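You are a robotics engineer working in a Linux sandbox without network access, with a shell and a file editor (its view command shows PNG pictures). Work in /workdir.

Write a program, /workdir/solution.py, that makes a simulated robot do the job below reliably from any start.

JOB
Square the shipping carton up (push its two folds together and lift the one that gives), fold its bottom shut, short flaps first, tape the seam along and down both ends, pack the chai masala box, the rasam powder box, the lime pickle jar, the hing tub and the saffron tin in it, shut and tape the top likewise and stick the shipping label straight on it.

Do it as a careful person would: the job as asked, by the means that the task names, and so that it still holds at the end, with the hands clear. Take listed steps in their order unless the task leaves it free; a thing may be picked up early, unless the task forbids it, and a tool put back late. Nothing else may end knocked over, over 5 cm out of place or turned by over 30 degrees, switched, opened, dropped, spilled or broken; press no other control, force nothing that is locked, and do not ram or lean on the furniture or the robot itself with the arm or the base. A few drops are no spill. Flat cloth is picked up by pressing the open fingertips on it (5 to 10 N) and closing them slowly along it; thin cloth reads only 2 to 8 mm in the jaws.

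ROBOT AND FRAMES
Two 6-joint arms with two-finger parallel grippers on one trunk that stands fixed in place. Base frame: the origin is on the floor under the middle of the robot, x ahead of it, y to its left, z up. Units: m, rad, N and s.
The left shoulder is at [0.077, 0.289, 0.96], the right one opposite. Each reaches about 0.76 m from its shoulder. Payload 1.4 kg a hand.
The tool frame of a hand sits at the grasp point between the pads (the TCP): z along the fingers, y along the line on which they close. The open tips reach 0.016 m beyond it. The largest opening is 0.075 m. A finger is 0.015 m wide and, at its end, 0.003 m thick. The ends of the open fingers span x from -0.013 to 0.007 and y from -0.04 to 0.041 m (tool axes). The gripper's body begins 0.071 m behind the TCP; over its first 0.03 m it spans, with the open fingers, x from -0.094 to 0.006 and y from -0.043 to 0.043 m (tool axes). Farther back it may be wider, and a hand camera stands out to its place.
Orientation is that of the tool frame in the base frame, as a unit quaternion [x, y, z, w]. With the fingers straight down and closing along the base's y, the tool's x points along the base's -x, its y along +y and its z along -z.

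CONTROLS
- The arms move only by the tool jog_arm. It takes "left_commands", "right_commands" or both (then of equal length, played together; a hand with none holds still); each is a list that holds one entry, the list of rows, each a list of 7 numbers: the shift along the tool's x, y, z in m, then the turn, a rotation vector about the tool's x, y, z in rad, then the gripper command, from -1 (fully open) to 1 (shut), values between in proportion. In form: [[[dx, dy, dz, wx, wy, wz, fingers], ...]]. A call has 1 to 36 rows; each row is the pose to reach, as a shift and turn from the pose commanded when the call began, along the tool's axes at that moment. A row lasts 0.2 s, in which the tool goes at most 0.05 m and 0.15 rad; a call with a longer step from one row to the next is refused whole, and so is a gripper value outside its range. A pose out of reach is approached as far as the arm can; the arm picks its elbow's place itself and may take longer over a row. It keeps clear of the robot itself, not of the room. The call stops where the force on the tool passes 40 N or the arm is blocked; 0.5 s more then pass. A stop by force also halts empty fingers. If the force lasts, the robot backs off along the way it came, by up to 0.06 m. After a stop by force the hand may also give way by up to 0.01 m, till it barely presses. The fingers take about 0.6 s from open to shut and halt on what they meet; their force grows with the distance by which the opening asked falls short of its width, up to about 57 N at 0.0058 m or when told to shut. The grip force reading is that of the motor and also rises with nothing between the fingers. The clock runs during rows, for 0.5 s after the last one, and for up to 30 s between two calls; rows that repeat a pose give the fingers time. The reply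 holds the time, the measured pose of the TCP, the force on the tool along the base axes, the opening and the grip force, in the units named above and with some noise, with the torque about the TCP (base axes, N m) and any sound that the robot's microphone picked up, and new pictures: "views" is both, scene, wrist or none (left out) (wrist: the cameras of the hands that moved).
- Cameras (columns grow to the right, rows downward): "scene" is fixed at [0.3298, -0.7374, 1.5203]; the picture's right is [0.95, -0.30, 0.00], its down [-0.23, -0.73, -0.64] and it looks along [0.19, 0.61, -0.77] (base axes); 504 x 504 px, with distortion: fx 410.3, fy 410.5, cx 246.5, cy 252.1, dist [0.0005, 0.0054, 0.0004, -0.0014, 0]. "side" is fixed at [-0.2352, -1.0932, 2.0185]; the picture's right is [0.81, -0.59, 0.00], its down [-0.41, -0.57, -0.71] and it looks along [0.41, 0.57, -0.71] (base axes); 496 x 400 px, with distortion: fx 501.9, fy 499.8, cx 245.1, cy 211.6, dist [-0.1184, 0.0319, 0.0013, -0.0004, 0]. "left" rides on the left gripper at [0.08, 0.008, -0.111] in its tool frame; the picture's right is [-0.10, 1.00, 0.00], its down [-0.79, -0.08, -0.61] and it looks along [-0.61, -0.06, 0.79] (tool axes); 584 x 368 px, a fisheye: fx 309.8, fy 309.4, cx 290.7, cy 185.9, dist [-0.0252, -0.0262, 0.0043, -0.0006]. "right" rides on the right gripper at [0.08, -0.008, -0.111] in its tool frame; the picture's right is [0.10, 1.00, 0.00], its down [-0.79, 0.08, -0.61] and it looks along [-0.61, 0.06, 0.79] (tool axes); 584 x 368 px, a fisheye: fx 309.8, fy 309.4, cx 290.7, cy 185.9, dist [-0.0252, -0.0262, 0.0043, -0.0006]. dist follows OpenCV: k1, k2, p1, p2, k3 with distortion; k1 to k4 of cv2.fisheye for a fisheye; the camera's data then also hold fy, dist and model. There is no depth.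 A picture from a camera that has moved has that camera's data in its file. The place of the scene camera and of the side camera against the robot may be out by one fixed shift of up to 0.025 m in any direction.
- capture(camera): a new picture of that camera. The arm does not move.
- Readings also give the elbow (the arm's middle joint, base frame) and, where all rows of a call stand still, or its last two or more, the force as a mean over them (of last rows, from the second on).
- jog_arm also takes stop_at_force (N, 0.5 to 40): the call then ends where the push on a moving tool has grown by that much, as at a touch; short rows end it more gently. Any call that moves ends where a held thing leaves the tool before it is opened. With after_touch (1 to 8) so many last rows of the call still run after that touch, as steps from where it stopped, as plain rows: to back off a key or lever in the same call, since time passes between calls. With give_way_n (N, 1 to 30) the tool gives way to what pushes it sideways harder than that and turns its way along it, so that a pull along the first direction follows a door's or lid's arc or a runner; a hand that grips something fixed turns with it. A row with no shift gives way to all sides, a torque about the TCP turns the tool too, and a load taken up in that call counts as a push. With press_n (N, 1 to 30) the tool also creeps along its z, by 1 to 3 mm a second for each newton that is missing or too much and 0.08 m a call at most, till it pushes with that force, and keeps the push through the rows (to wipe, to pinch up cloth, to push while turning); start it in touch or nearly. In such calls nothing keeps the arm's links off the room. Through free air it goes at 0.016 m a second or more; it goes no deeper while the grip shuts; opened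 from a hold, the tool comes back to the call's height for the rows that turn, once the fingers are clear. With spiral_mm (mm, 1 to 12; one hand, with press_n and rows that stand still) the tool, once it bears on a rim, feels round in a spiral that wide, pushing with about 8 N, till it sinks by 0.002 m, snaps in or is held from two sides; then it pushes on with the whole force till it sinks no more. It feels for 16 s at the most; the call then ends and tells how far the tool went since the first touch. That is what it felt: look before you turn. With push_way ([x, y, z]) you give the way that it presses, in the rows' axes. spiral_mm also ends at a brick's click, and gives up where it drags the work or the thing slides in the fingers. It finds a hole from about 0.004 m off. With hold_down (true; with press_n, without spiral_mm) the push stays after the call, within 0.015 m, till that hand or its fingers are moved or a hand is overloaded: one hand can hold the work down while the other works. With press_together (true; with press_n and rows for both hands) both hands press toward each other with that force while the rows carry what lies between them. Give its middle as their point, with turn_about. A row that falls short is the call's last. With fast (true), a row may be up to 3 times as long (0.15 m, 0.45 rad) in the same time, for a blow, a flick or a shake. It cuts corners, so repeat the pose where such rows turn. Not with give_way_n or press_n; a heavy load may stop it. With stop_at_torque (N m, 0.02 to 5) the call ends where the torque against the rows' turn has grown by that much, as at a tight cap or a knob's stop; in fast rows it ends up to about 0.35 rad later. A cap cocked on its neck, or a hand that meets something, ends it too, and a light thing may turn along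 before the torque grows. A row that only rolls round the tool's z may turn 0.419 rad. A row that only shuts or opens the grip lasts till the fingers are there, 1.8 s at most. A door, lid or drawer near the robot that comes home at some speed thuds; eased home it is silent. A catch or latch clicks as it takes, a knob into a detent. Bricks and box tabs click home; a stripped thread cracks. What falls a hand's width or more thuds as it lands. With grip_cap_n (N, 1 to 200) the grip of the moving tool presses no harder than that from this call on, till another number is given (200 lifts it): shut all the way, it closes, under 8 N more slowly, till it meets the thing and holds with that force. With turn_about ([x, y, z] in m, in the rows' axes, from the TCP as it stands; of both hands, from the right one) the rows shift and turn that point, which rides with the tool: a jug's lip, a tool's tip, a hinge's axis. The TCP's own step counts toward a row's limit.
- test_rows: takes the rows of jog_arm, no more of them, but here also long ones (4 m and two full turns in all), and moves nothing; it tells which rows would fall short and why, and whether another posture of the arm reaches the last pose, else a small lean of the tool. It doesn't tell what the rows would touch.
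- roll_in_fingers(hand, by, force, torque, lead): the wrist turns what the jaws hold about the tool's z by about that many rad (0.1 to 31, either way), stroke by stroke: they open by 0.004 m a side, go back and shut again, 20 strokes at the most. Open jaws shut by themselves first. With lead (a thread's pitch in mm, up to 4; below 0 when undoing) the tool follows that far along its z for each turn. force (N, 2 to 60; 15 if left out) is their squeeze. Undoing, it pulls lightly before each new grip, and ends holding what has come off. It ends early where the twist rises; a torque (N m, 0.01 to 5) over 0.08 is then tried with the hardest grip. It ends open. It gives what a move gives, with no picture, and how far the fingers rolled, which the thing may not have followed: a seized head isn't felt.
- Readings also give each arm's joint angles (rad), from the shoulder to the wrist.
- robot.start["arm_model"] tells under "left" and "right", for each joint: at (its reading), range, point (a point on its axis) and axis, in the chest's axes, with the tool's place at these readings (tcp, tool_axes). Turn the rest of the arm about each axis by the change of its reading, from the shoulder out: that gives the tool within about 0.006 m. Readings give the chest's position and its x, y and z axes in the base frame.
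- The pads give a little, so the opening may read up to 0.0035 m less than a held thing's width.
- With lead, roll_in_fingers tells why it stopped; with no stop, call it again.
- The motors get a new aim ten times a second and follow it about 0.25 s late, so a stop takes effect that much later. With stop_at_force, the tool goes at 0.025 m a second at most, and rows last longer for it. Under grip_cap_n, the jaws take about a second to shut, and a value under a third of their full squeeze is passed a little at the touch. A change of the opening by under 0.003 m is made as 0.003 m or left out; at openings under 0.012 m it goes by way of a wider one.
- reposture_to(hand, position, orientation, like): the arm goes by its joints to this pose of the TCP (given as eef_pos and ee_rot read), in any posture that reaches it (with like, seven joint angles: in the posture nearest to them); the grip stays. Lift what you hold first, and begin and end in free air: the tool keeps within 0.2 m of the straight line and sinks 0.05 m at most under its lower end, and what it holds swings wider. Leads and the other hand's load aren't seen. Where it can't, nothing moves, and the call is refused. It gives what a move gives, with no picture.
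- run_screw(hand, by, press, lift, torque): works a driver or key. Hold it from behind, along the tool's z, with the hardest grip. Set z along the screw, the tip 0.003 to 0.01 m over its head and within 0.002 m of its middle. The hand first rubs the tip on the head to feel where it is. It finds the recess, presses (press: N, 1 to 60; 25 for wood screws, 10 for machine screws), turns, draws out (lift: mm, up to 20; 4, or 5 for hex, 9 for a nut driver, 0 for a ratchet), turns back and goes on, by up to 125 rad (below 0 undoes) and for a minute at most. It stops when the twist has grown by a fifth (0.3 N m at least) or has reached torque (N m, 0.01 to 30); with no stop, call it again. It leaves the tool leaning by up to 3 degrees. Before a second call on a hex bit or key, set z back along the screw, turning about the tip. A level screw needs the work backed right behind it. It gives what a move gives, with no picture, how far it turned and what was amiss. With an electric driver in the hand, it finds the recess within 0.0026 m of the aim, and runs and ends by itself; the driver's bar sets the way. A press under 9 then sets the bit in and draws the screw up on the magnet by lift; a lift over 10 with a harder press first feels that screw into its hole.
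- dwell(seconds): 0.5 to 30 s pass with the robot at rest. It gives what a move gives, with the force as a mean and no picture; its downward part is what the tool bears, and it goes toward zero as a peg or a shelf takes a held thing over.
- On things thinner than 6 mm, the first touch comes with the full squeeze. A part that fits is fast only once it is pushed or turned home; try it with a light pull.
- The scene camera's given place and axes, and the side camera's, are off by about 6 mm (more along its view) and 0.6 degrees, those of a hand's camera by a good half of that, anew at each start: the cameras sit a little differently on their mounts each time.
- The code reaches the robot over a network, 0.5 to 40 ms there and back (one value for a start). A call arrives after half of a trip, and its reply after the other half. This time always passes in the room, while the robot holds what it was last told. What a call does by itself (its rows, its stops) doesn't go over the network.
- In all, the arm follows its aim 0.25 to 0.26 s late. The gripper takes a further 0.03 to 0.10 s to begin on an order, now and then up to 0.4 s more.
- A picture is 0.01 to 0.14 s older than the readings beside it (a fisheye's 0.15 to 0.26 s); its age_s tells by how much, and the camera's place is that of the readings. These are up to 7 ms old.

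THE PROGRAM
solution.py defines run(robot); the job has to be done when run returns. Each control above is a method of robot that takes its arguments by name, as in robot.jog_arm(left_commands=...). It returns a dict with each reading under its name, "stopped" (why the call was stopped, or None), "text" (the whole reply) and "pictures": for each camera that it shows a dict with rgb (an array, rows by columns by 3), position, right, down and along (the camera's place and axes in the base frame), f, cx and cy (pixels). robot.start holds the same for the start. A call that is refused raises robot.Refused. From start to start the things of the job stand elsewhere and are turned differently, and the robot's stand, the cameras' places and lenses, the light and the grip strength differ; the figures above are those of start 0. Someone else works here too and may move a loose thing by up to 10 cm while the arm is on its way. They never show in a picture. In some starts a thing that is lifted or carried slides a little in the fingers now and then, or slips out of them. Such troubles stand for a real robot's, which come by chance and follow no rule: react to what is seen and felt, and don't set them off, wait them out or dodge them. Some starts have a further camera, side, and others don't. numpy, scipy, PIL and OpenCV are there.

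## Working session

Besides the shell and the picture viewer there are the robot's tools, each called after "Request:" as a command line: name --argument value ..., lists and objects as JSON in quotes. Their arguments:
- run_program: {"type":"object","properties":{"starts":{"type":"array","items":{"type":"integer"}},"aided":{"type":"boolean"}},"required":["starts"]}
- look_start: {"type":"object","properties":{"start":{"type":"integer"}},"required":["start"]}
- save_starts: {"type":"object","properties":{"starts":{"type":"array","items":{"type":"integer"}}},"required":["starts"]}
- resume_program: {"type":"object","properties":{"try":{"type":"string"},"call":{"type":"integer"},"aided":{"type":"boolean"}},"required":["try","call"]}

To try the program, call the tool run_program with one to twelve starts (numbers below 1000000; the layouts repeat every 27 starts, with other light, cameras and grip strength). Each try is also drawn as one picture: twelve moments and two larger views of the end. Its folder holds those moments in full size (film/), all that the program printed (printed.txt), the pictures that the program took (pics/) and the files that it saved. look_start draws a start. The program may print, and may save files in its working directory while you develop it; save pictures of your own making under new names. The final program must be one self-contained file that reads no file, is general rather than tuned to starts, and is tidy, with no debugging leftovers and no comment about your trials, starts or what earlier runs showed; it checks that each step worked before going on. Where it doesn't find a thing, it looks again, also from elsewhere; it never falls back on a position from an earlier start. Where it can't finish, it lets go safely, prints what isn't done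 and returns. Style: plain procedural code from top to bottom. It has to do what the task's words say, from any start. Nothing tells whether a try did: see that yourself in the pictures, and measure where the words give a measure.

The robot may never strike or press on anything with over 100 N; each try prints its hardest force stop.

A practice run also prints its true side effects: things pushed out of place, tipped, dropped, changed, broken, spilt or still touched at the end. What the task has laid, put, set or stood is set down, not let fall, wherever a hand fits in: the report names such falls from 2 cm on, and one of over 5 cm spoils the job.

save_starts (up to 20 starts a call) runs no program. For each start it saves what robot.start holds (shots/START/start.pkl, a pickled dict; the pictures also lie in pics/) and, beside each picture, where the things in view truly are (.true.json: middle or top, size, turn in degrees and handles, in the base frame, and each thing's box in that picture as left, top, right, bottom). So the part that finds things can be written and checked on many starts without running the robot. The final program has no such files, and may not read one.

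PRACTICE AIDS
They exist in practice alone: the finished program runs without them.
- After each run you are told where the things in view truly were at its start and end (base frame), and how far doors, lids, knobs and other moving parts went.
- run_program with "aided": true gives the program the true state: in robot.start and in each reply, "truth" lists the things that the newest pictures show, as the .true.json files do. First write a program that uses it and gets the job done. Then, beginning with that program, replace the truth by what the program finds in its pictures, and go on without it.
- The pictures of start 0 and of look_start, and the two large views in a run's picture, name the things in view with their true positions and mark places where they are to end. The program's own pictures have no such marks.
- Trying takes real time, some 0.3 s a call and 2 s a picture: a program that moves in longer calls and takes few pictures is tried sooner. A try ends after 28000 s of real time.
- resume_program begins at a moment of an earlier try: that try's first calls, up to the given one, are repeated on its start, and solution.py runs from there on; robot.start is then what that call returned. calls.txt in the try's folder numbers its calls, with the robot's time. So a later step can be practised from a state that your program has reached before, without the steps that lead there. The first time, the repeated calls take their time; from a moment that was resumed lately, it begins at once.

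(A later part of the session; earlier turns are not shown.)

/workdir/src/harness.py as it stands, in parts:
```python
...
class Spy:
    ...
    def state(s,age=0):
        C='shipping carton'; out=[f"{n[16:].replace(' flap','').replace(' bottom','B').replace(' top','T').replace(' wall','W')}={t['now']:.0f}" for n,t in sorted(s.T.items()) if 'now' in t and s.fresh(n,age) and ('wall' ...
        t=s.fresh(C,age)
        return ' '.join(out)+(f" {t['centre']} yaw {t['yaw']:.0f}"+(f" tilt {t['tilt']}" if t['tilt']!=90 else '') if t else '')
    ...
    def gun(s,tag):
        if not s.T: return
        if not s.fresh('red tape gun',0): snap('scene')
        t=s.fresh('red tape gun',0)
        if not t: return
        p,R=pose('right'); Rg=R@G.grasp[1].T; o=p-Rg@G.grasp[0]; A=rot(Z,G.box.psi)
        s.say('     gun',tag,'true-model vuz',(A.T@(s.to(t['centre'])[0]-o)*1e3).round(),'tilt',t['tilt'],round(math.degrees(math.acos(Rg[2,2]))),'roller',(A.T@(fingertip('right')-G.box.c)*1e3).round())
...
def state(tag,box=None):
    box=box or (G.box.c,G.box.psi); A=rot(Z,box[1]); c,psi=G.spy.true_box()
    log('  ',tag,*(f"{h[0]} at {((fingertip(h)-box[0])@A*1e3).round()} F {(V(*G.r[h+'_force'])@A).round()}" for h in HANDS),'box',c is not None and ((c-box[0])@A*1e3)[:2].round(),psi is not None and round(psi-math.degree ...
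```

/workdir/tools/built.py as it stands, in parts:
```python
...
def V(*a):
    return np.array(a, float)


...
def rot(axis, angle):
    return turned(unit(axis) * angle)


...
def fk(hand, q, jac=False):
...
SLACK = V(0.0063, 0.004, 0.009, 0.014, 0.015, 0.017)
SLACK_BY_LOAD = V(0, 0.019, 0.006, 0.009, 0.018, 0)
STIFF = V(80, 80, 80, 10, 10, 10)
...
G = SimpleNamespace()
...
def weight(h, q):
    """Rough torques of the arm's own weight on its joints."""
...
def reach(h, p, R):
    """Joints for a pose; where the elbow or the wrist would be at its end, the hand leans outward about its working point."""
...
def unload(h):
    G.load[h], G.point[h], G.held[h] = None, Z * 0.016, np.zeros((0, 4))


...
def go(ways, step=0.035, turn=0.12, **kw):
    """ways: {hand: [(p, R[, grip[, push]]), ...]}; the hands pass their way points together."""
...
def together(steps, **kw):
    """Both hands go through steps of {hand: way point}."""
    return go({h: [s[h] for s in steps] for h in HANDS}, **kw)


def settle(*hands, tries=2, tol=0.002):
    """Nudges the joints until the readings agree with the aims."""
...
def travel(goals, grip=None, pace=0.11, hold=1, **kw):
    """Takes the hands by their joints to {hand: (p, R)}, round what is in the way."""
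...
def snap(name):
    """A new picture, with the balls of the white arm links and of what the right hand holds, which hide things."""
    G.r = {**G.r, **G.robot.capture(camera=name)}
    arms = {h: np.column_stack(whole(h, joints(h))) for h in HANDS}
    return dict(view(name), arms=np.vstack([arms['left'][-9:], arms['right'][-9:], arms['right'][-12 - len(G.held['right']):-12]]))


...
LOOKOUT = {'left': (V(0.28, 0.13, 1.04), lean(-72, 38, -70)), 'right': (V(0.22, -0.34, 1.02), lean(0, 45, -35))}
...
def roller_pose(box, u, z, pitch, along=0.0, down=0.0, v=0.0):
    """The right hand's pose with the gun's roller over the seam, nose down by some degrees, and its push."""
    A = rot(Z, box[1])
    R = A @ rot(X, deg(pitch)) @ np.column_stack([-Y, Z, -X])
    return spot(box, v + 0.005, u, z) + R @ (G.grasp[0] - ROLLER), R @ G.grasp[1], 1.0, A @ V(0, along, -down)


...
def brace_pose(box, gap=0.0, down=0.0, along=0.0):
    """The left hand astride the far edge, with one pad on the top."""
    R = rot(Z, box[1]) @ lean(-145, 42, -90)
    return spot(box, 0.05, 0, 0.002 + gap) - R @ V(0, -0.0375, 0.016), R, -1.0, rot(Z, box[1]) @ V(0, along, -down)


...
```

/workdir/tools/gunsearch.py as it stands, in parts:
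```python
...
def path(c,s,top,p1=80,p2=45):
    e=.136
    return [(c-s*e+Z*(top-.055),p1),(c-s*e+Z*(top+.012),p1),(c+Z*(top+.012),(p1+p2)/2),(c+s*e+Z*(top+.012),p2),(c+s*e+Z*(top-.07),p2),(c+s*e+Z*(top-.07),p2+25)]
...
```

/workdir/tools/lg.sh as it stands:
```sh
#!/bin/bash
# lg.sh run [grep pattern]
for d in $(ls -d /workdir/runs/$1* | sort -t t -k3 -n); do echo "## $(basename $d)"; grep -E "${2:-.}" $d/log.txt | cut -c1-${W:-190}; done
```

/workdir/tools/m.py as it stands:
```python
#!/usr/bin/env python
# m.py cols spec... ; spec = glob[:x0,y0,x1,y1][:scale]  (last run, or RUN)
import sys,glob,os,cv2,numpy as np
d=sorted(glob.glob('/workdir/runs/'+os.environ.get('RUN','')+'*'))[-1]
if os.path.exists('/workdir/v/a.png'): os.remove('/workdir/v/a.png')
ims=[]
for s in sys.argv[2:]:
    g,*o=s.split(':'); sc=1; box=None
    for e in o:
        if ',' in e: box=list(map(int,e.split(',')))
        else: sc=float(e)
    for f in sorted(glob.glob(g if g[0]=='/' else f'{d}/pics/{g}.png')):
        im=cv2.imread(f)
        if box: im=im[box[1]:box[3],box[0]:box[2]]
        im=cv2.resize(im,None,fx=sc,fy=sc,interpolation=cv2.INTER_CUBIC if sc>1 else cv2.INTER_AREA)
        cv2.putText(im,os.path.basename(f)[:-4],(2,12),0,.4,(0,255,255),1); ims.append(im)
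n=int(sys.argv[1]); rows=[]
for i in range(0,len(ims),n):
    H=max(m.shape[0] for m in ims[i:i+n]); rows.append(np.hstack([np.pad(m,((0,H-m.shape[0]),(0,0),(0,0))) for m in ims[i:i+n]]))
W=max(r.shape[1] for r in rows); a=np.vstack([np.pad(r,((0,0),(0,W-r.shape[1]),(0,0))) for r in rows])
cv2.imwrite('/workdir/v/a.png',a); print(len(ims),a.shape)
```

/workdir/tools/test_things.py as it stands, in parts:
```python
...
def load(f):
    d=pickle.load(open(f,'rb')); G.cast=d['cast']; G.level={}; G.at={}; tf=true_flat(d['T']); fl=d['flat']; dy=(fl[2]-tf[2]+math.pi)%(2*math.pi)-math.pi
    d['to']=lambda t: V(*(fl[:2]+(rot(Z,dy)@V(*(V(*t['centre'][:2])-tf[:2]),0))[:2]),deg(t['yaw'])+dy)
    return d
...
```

View /workdir/v/a.png

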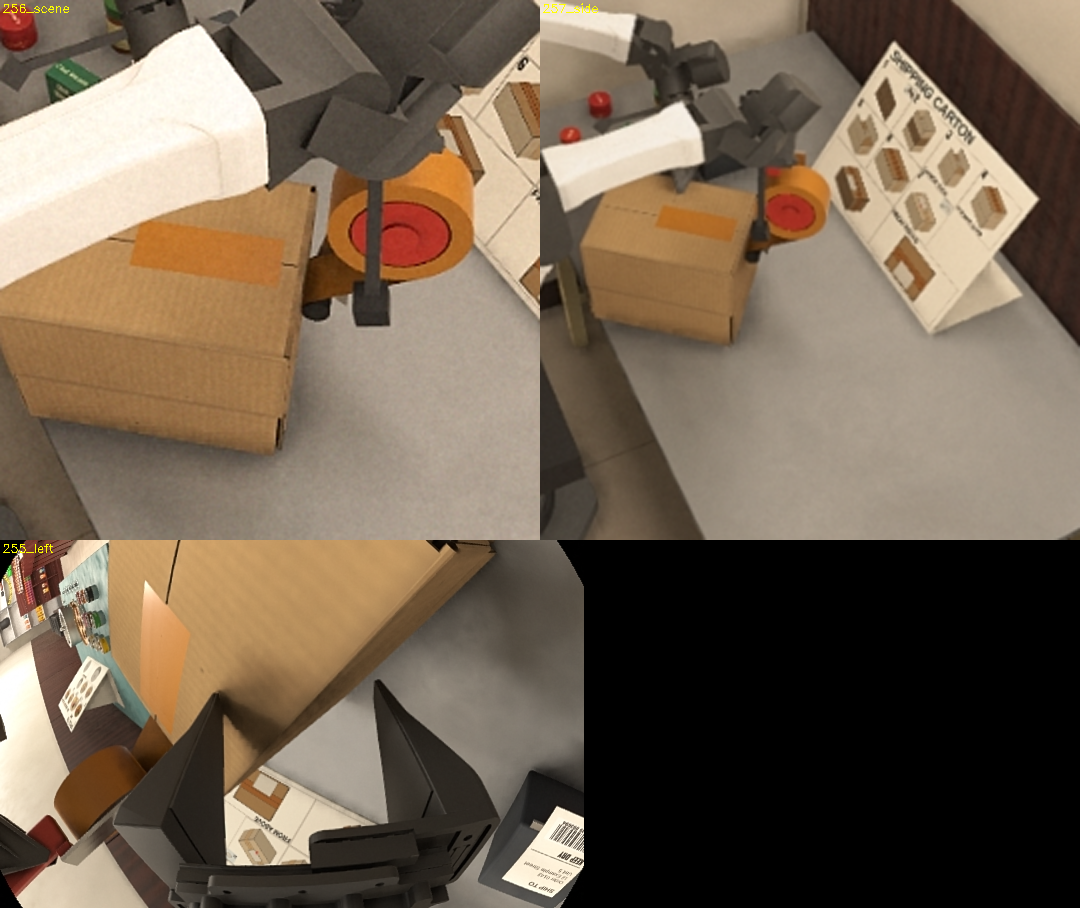

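```bash
cd /workdir; cat runs/064_start5/printed.txt | cut -c1-200 | head -40; cat runs/062_start5/printed.txt | cut -c1-200 | grep -v note | head -30; python3 - <<'E'
import sys; sys.path.insert(0,'/workdir/tools')
import pickle
from built import *
d=pickle.load(open('/workdir/runs/091_start5/ck_turned.pkl','rb')); d.pop('_spy'); G.__dict__.update(d)
box=(G.box.c,G.box.psi); A=rot(Z,box[1]); G.point['left']=V(0,-.0375,.016)
for h,P in (('left',brace_pose(box)),('right',roller_pose(box,-.134,-.04,84)),('right',roller_pose(box,.134,-.03,40)),('right',roller_pose(box,-.09,.014,74))):
    q=reach(h,*P[:2]); p,R,J,_=fk(h,q,True); r=R@G.point[h]
    Jp=A.T@(J[:3]+np.cross(J[3:].T,r).T); C=Jp@np.diag(1/STIFF)@Jp.T
    print(h,q.round(2)); print(' compliance mm/N\n',(C*1e3).round(1)); print(' J\n',Jp.round(2)); print(' friction torque',(STIFF*(SLACK+SLACK_BY_LOAD*np.abs(weight(h,q)))).round(2))
E
```

```text
   note 148 ['heard: rip']
[148] edge [ -1. 113.  13.] [1.6, -2.1, 4.4]
[149] over [ -4. 138. -12.] [0.2, -0.3, -1.5]
   gun  true-model (gun axes) mm [-0. -6. -4.] tilt 92 92.2 yaw -29.0 -29.1 pitch 38 handle [93. 20.  1.]
[150] on wall 2 [  0. 135. -12.] [-2.7, 5.9, -1.3]
[151] on wall 2 [ -0. 134. -12.] [-4.6, 6.1, -2.0]
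   note 152 ['heard: rip']
[152] on wall 2 [ -2. 130. -11.] [-7.2, 6.9, -3.9]
[153] on wall 2 [ -6. 123. -10.] [-9.5, 8.1, -2.8]
   gun  true-model (gun axes) mm [-3. -8. -6.] tilt 91 90.7 yaw -29.0 -29.6 pitch 36 handle [93. 18. -2.]
   note 154 ['heard: rip']
[154] down [ -5. 122. -55.] [-9.9, 3.4, -1.0]
[154 359s]  back B=90 back T=0 back wall=90 front B=90 left B=90 left wall=90 right B=90 carton:[0.392, -0.182, 0.876] yaw -29.0 tilt 90
[155] ease [  4. 135. -53.] [2.8, -4.0, -6.4]
   note 156 ['heard: snap']
[156] off [ -0. 158. 101.] [-2.8, -2.5, -8.6]
[159] back [  -4. -147.   38.] [-5.2, 1.0, -8.5]
[140 332s]  l p [ 0.45  -0.018  0.911] err [-9.  2. -5.] rot [-0.8  1.5 -0.3] F [3.7, -1.0, 16.6] w 0.0751 0.7
[ 0.4274 -0.1055  0.927 ] 1.0297442586766545
[143] on wall [  -1. -122.  -56.] [9.5, -5.3, -2.9]
[143 335s]  l p [ 0.452 -0.018  0.911] err [-7.  2. -4.] rot [-0.9  1.4 -0.3] F [-5.3, 2.5, 13.3] w 0.0751 0.9
[143 335s]  back B=90 back T=-3 back wall=90 front B=90 left B=90 left wall=90 right B=90 carton:[0.383, -0.178, 0.876] yaw -31.0 tilt 90
[144] wall [  -7. -118.  -15.] [8.0, -5.2, -8.0]
[144 336s]  back B=90 back T=-3 back wall=90 front B=90 left B=90 left wall=90 right B=90 carton:[0.379, -0.177, 0.876] yaw -32.0 tilt 90
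[145] ease [  -0. -140.    5.] [-5.6, 0.9, -8.8]
[145 338s]  l p [ 0.449 -0.018  0.911] err [-10.   2.  -4.] rot [-0.9  1.5 -0.9] F [1.5, 0.3, 14.7] w 0.0751 0.7
[146] corner [-9.  5. 11.] [3.7, -1.6, 5.5]
[146 345s]  back B=90 back T=-3 back wall=90 front B=90 left B=90 left wall=90 right B=90 carton:[0.379, -0.177, 0.876] yaw -32.0 tilt 90
[147] top [-2. 99. 12.] [1.2, -1.2, 5.9]
[148] over [ -4. 143. -20.] [-0.1, -0.4, -1.7]
[148 354s]  back B=90 back T=-3 back wall=90 front B=90 left B=90 left wall=90 right B=90 carton:[0.379, -0.177, 0.876] yaw -32.0 tilt 90
[149] on wall 2 [ -5. 124. -20.] [-10.0, 7.7, -2.0]
[149 356s]  l p [ 0.45  -0.02   0.911] err [-8. -0. -5.] rot [-1.1  1.7 -0.2] F [1.1, -0.6, 11.3] w 0.0751 0.2
[149 356s]  back B=90 back T=-0 back wall=90 front B=90 left B=90 left wall=90 right B=90 carton:[0.389, -0.182, 0.876] yaw -29.0 tilt 90
[150] down [ -4. 124. -56.] [-9.8, 4.0, -2.0]
[150 357s]  back B=90 back T=-0 back wall=90 front B=90 left B=90 left wall=90 right B=90 carton:[0.39, -0.183, 0.876] yaw -29.0 tilt 90
[151] ease [  5. 138. -53.] [1.4, -5.0, -6.1]
[151 359s]  l p [ 0.452 -0.019  0.911] err [-7.  0. -5.] rot [-1.3  1.6  0.2] F [1.6, -1.0, 13.2] w 0.0751 0.2
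[152] off [  0. 168.  99.] [-2.7, -1.9, -8.5]
[155] back [  -6. -145.   38.] [-6.0, -0.6, -9.9]
== ckpt taped call 155
   stopped: None ["left hand out of reach, approached as far as the arm can: row 20 (row 20: the arm would meet the robot's body; short by 0.005 m and 0.0 rad)"]
[159 382s] turned back B=90 back wall=90 front B=90 left B=90 left T=-0 left wall=90 right B=90 carton:[0.363, -0.117, 0.876] yaw -86.0 tilt 90
[159 382s]  l p [0.45  0.028 0.89 ] err [-0. 10. -4.] rot [2.4 0.6 1.8] F [-4.6, 2.5, 0.0] w 0.0751 0.0
[159 382s]  r p [ 0.454 -0.265  1.078] err [-3.  3.  6.] rot [ 1.9 -1.2  1.2] F [4.2, -1.7, -1.7] w 0.0219 59.1
[ 0.4468 -0.1118  0.927 ] 4.0
   gun put {'centre': [0.517, -0.563, 0.769], 'size': [0.307, 0.125, 0.058], 'yaw': 40.0, 'tilt': 0, 'foot_top_z': [0.74, 0.798], 'handles': [[0.457, -0.636, 0.769]]}
left [0.5  1.07 0.67 1.01 0.93 0.62]
 compliance mm/N
 [[ 5.6 -1.5 -1.5]
 [-1.5  4.  -1.4]
 [-1.5 -1.4  7.3]]
 J
 [[-0.58 -0.   -0.02 -0.02  0.12 -0.01]
 [ 0.08  0.03  0.16  0.18 -0.04 -0.05]
 [ 0.   -0.54 -0.31 -0.06 -0.14  0.03]]
 friction torque [0.5  2.75 1.4  0.18 0.21 0.17]
right [-0.03  0.38  1.26  0.7   0.81 -0.7 ]
 compliance mm/N
 [[ 9.5 -1.3  4.8]
 [-1.3 20.8 -3.7]
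 [ 4.8 -3.7  6.2]]
 J
 [[ 0.35 -0.04 -0.18 -0.2  -0.18  0.02]
 [ 0.35  0.07  0.27  0.31 -0.21  0.21]
 [ 0.   -0.46 -0.37 -0.12 -0.07  0.01]]
 friction torque [0.5  2.04 1.45 0.22 0.19 0.17]
right [ 1.49 -0.22  2.27  0.06  2.45 -0.51]
 compliance mm/N
 [[ 8.   6.9  0.5]
 [ 6.9 10.4 -3.5]
 [ 0.5 -3.5  5.8]]
 J
 [[ 0.08 -0.06 -0.28 -0.23 -0.13  0.01]
 [ 0.35 -0.03 -0.17 -0.14 -0.2   0.16]
 [ 0.   -0.24 -0.3  -0.05  0.13 -0.14]]
 friction torque [0.5  1.14 1.45 0.23 0.19 0.17]
right [ 0.13  0.07  1.48  0.64  1.   -0.68]
 compliance mm/N
 [[10.7 -1.3  6. ]
 [-1.3 18.1 -6. ]
 [ 6.  -6.   8.1]]
 J
 [[ 0.31 -0.02 -0.2  -0.24 -0.18  0.02]
 [ 0.35  0.02  0.21  0.26 -0.22  0.21]
 [ 0.   -0.44 -0.42 -0.18 -0.03 -0.03]]
 friction torque [0.5  1.59 1.46 0.24 0.18 0.17]
```

```bash
cd /workdir; cat > exp/a.py <<'E'
def exp():
    box=(G.box.c,G.box.psi); N=18
    def at(*a): return roller_pose(box,*a)
    travel({'left': brace_pose(box, 0.03)}, grip=-1.0); settle('left')
    G.point['left'] = V(0, -0.0375, 0.016)
    go({'left': [brace_pose(box, 0.002)] + [brace_pose(box, 0, down) for down in (6, 12, N, N)]}, step=0.01); state('braced')
    travel({'right': roller_pose(box,-0.155, -0.04, 84)}, pace=0.08); settle('right'); state('start')
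    def wall(s,u,z,pitch,push,v): return {'right': roller_pose(box,s*u,z,pitch,-s*push,v=v),'left':brace_pose(box,0,N,s*push*.35)}
    together([wall(-1,.143,-.04,84,0,.003)],step=.012); state('near')
    together([wall(-1,.134,-.04,84,p,.003) for p in (1,3.5,6,8,8)],step=.006); state('push')
    for z in (-.02,-.005):
        together([wall(-1,.134,z,84,8,.003)]*2,step=.006); state(f'z {z}')
    together([wall(-1,.134,-.005,84,4,.003),wall(-1,.136,-.005,84,0,.003),wall(-1,.144,-.005,84,0,.003)],step=.008); state('eased')
    go({'right': [at(-0.142, 0.033, 76)]}, step=0.012); state('up')
    settle('right', tol=0.004); state('settled'); G.spy.gun('corner')
    for P in [at(-0.1, 0.033, 75), at(-0.098, 0.014, 74), at(-0.098, 0.014, 74, 0, 5), at(-0.098, 0.014, 74, 0, 9)]:
        go({'right':[P]},step=.008); state('land'); G.spy.gun('land')
    snap('scene'); snap('right')
    for u, pitch in ((-0.07, 72), (0, 65), (0.055, 54), (0.114, 42)):
        go({'right':[at(u,.014,pitch,1,9)]},step=.008,turn=.08); state('top')
    go({'right': [at(0.114, 0.014, 42, 0, 4), at(0.116, 0.022, 40), at(0.147, 0.022, 40)]}, step=0.008); state('over'); settle('right', tol=0.004); state('settled')
    together([wall(1,.143,-.014,40,0,-.004)],step=.012); state('near')
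    together([wall(1,.134,-.014,40,p,-.004) for p in (1,3.5,6,8,8)],step=.006); state('push')
    together([wall(1,.134,-.043,40,8,-.004)]*2,step=.006); state('down')
    together([wall(1,.134,-.043,40,4,-.004),wall(1,.136,-.043,40,0,-.004),wall(1,.144,-.043,40,0,-.004)],step=.008); state('eased')
    go({'right': [at(.156,-.03,48), at(.156, 0.09, 70)]}, step=0.015)
    go({'left': [brace_pose(box, 0, 6), brace_pose(box), brace_pose(box, 0.04)]}, step=0.02); unload('left'); state('off')
    travel({'left': LOOKOUT['left']}); snap('left')
    go({'right': [at(0, 0.07, 70), at(-0.15, 0.06, 70)]}, step=0.025); snap('scene'); snap('side'); snap('left')
E
python3 tools/build.py "last=-1,src='091_start5',ck='turned',exp=exp" exp/a.py
```

```text
(no output)
```

Request:
resume_program --try "091_start5" --call 200 --aided true

```text
start 5: the program ran to its end; ended at 427 s after 40 calls; force stops 0; side effects: order gun is still touched; picture: runs/092_start5/film.png
truly, at the start (base frame, m): shipping carton middle [0.478, -0.105, 0.742], turned -90.0 degrees; chai masala box middle [0.479, 0.19, 0.777], turned -68.0 degrees; shipping carton inside top [0.433, -0.105, 0.828], turned -90.0 degrees; rasam powder box middle [0.333, 0.112, 0.777], turned 81.0 degrees; lime pickle jar middle [0.588, 0.282, 0.775], turned -138.0 degrees; hing tub middle [0.658, 0.027, 0.771], turned -71.0 degrees; saffron tin middle [0.469, 0.352, 0.758], turned 96.0 degrees; shipping label middle [0.603, 0.14, 0.815], turned -90.0 degrees; shipping carton left bottom flap middle [0.388, -0.07, 0.749], turned to 0.0 degrees (shut 90.0, open 0.0); shipping carton front bottom flap middle [0.384, -0.105, 0.742], turned to 0.0 degrees (shut 90.0, open 0.0); shipping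 carton left wall middle [0.478, -0.07, 0.749], turned to 2.0 degrees (shut 90.0, open 0.0); shipping carton back bottom flap middle [0.384, -0.275, 0.752], turned to 0.0 degrees (shut 90.0, open 0.0); shipping carton right bottom flap middle [0.388, -0.31, 0.745], turned to -0.0 degrees (shut 90.0, open 0.0); shipping carton back wall middle [0.478, -0.275, 0.752], turned to 178.0 degrees (shut 90.0, open 0.0); label feeder middle [0.629, 0.14, 0.777], turned -90.0 degrees; shipping carton left top flap middle [0.568, -0.07, 0.749], turned to 0.0 degrees (shut 90.0, open 0.0)
truly, at the end (base frame, m): shipping carton middle [0.392, -0.214, 0.876], turned -35.0 degrees; chai masala box middle [0.479, 0.19, 0.777], turned -68.0 degrees; shipping carton inside top [0.442, -0.143, 0.921], turned -35.0 degrees; rasam powder box middle [0.332, 0.16, 0.777], turned 63.0 degrees; lime pickle jar middle [0.588, 0.282, 0.775], turned -138.0 degrees; hing tub middle [0.376, 0.251, 0.771], turned -122.0 degrees; saffron tin middle [0.469, 0.352, 0.758], turned 96.0 degrees; shipping label middle [0.603, 0.14, 0.815], turned -90.0 degrees; red tape gun middle [0.566, -0.229, 1.115], turned -47.0 degrees; shipping carton right bottom flap middle [0.506, -0.189, 0.923], turned to 90.0 degrees (shut 90.0, open 0.0); shipping carton left wall middle [0.343, -0.073, 0.876], turned to 90.2 degrees (shut 90.0, open 0.0); shipping carton back bottom flap middle [0.467, -0.107, 0.927], turned to 90.3 degrees (shut 90.0, open 0.0); shipping carton left bottom flap middle [0.378, -0.097, 0.923], turned to 90.0 degrees (shut 90.0, open 0.0); shipping carton front bottom flap middle [0.417, -0.179, 0.927], turned to 90.0 degrees (shut 90.0, open 0.0); shipping carton right wall middle [0.541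, -0.214, 0.876], turned to 90.2 degrees (shut 90.0, open 0.0); shipping carton back wall middle [0.492, -0.072, 0.876], turned to 89.8 degrees (shut 90.0, open 0.0)
truly, parts that move: shipping carton left bottom flap turns from 90 (shut) to 0 (open) degrees: 0 at the start, 0 to 90 on the way, 90 at the end; shipping carton front bottom flap turns from 90 (shut) to 0 (open) degrees: 0 at the start, 0 to 90.3 on the way, 90 at the end; shipping carton left wall turns from 90 (shut) to 0 (open) degrees: 2 at the start, 2 to 90.3 on the way, 90.2 at the end; shipping carton back bottom flap turns from 90 (shut) to 0 (open) degrees: 0 at the start, 0 to 90.3 on the way, 90.3 at the end; shipping carton right bottom flap turns from 90 (shut) to 0 (open) degrees: -0 at the start, -0 to 90 on the way, 90 at the end; shipping carton back wall turns from 90 (shut) to 0 (open) degrees: 178 at the start, 89.7 to 178 on the way, 89.8 at the end; shipping carton left top flap turns from 90 (shut) to 0 (open) degrees: 0 at the start, 0 to 0 on the way, -0 at the end; shipping carton front top flap turns from 90 (shut) to 0 (open) degrees: -0.2 at the start, -0.2 to -0.2 on the way, -0.2 at the end
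```

```bash
cd /workdir; tools/lg.sh 092 | grep -v "! eased" | tail -52
```

```text
## 092_start5
[204 374s]    braced l at [56.  5. -7.] F [-1.  7. 16.] r at [  20. -168.    3.] F [ 3. -5. -2.] box [0. 2.] 0.9 90
[207 379s]    start l at [55.  5. -7.] F [-2.  6. 16.] r at [   2. -151.  -42.] F [ 1. -0. -2.] box [0. 2.] 0.9 90
[208 380s]    near l at [55.  5. -7.] F [-1.  6. 15.] r at [   4. -146.  -43.] F [ 3. -8. -1.] box [-0.  1.] 0.9 90
[209 382s]    push l at [54.  4. -6.] F [-1.  8. 17.] r at [   3. -126.  -47.] F [  2. -14.  -1.] box [-0.  1.] 0.9 90
[210 383s]    >> heard: rip
[210 383s]    z -0.02 l at [54.  4. -6.] F [ 0.  7. 16.] r at [   2. -124.  -28.] F [ -6.  -1. -10.] box [-0.  1.] 0.9 90
[211 384s]    z -0.005 l at [54.  4. -6.] F [ 0.  8. 17.] r at [   2. -125.  -14.] F [ -5.   1. -10.] box [-0.  1.] 0.9 90
[212 386s]    >> heard: rip
[212 386s]    eased l at [53.  5. -7.] F [-0.  3. 18.] r at [   8. -144.  -14.] F [-3.  9. -9.] box [-0.  1.] 0.9 90
[213 388s]    up l at [53.  5. -7.] F [ 0.  2. 17.] r at [   3. -149.   27.] F [ 4. -7.  1.] box [-0.  1.] 0.9 90
[215 390s]    settled l at [53.  5. -7.] F [-0.  2. 17.] r at [   6. -142.   33.] F [ 5. -5.  0.] box [-0.  1.] 0.9 90
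[215 390s]      gun corner true-model vuz [-3.  2. -5.] tilt 88 90 roller [   6. -142.   33.]
[216 392s]    land l at [53.  5. -7.] F [-0.  3. 18.] r at [   3. -101.   24.] F [ 4. -6.  0.] box [-0.  1.] 0.9 90
[216 392s]      gun land true-model vuz [-4.  2. -6.] tilt 87 89 roller [   3. -101.   24.]
[217 393s]    >> heard: rip
[217 393s]    land l at [53.  5. -7.] F [-0.  2. 17.] r at [   8. -107.   19.] F [ 3. -5.  1.] box [-0.  1.] 0.9 90
[217 393s]      gun land true-model vuz [-3.  2. -5.] tilt 89 90 roller [   8. -107.   19.]
[218 394s]    land l at [53.  5. -7.] F [-0.  2. 17.] r at [   9. -108.   17.] F [ 2. -4.  5.] box [-0.  1.] 0.9 90
[218 394s]      gun land true-model vuz [-3.  2. -3.] tilt 89 91 roller [   9. -108.   17.]
[219 394s]    land l at [53.  5. -7.] F [-0.  2. 16.] r at [   8. -107.   15.] F [ 1. -3.  6.] box [-0.  1.] 0.9 90
[219 394s]      gun land true-model vuz [-3.  1. -1.] tilt 89 90 roller [   8. -107.   15.]
[222 396s]    >> heard: rip
[222 396s]    top l at [53.  5. -7.] F [-1.  2. 18.] r at [  9. -81.  15.] F [ 2. -5.  7.] box [-0.  2.] 0.9 90
[223 399s]    >> heard: rip, rip
[223 399s]    top l at [53.  5. -7.] F [-1.  3. 18.] r at [11. -9. 15.] F [ 1. -3.  7.] box [-0.  2.] 0.9 90
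[224 402s]    >> heard: rip, rip
[224 402s]    top l at [53.  5. -7.] F [-0.  2. 17.] r at [11. 49. 15.] F [ 1. -2.  7.] box [-0.  2.] 0.9 90
[225 405s]    >> heard: rip, rip
[225 405s]    top l at [53.  5. -7.] F [ 1.  3. 18.] r at [ 13. 108.  16.] F [ 1. -2.  8.] box [-0.  2.] 0.9 90
[226 407s]    over l at [53.  5. -7.] F [ 0.  2. 17.] r at [  8. 142.  14.] F [-3. -5. -7.] box [-0.  2.] 0.9 90
[228 409s]    settled l at [53.  5. -7.] F [ 0.  2. 19.] r at [  7. 149.  22.] F [ 3.  2. -1.] box [-1.  2.] 0.9 90
[229 410s]    near l at [53.  5. -7.] F [ 1.  2. 17.] r at [  5. 147. -14.] F [ 2.  4. -2.] box [-1.  2.] 0.9 90
[230 412s]    >> heard: rip
[230 412s]    push l at [52.  6. -7.] F [-0.  1. 17.] r at [  3. 131. -13.] F [ 2. 11. -1.] box [-0.  1.] 0.9 90
[231 414s]    >> heard: rip
[231 414s]    down l at [52.  6. -7.] F [-0.  3. 16.] r at [  2. 131. -42.] F [-1.  8. -2.] box [-1.  1.] 0.9 90
[232 415s]    eased l at [52.  4. -7.] F [ 1. -1. 20.] r at [  4. 141. -46.] F [-3. -5. -6.] box [-1.  1.] 0.9 90
[233 419s]    >> heard: snap
[234 420s]    off l at [74. 10. 18.] F [ 2. -7.  0.] r at [  6. 154.  82.] F [ -3.   1. -10.] box [-2.  0.] 0.9 90
```

```bash
cd /workdir; ls runs/092_start5/pics | tail -12 | tr '\n' ' '; RUN=092 python3 tools/m.py 2 '2[7-9]?_scene:130,130,400,400:2' '2[7-9]?_side:150,100,420,370:2' '2[7-9]?_left'
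```

```text
261_scene.json 261_scene.png 262_right.json 262_right.png 278_left.json 278_left.png 280_scene.json 280_scene.png 281_side.json 281_side.png 282_left.json 282_left.png 4 (908, 1168, 3)
```

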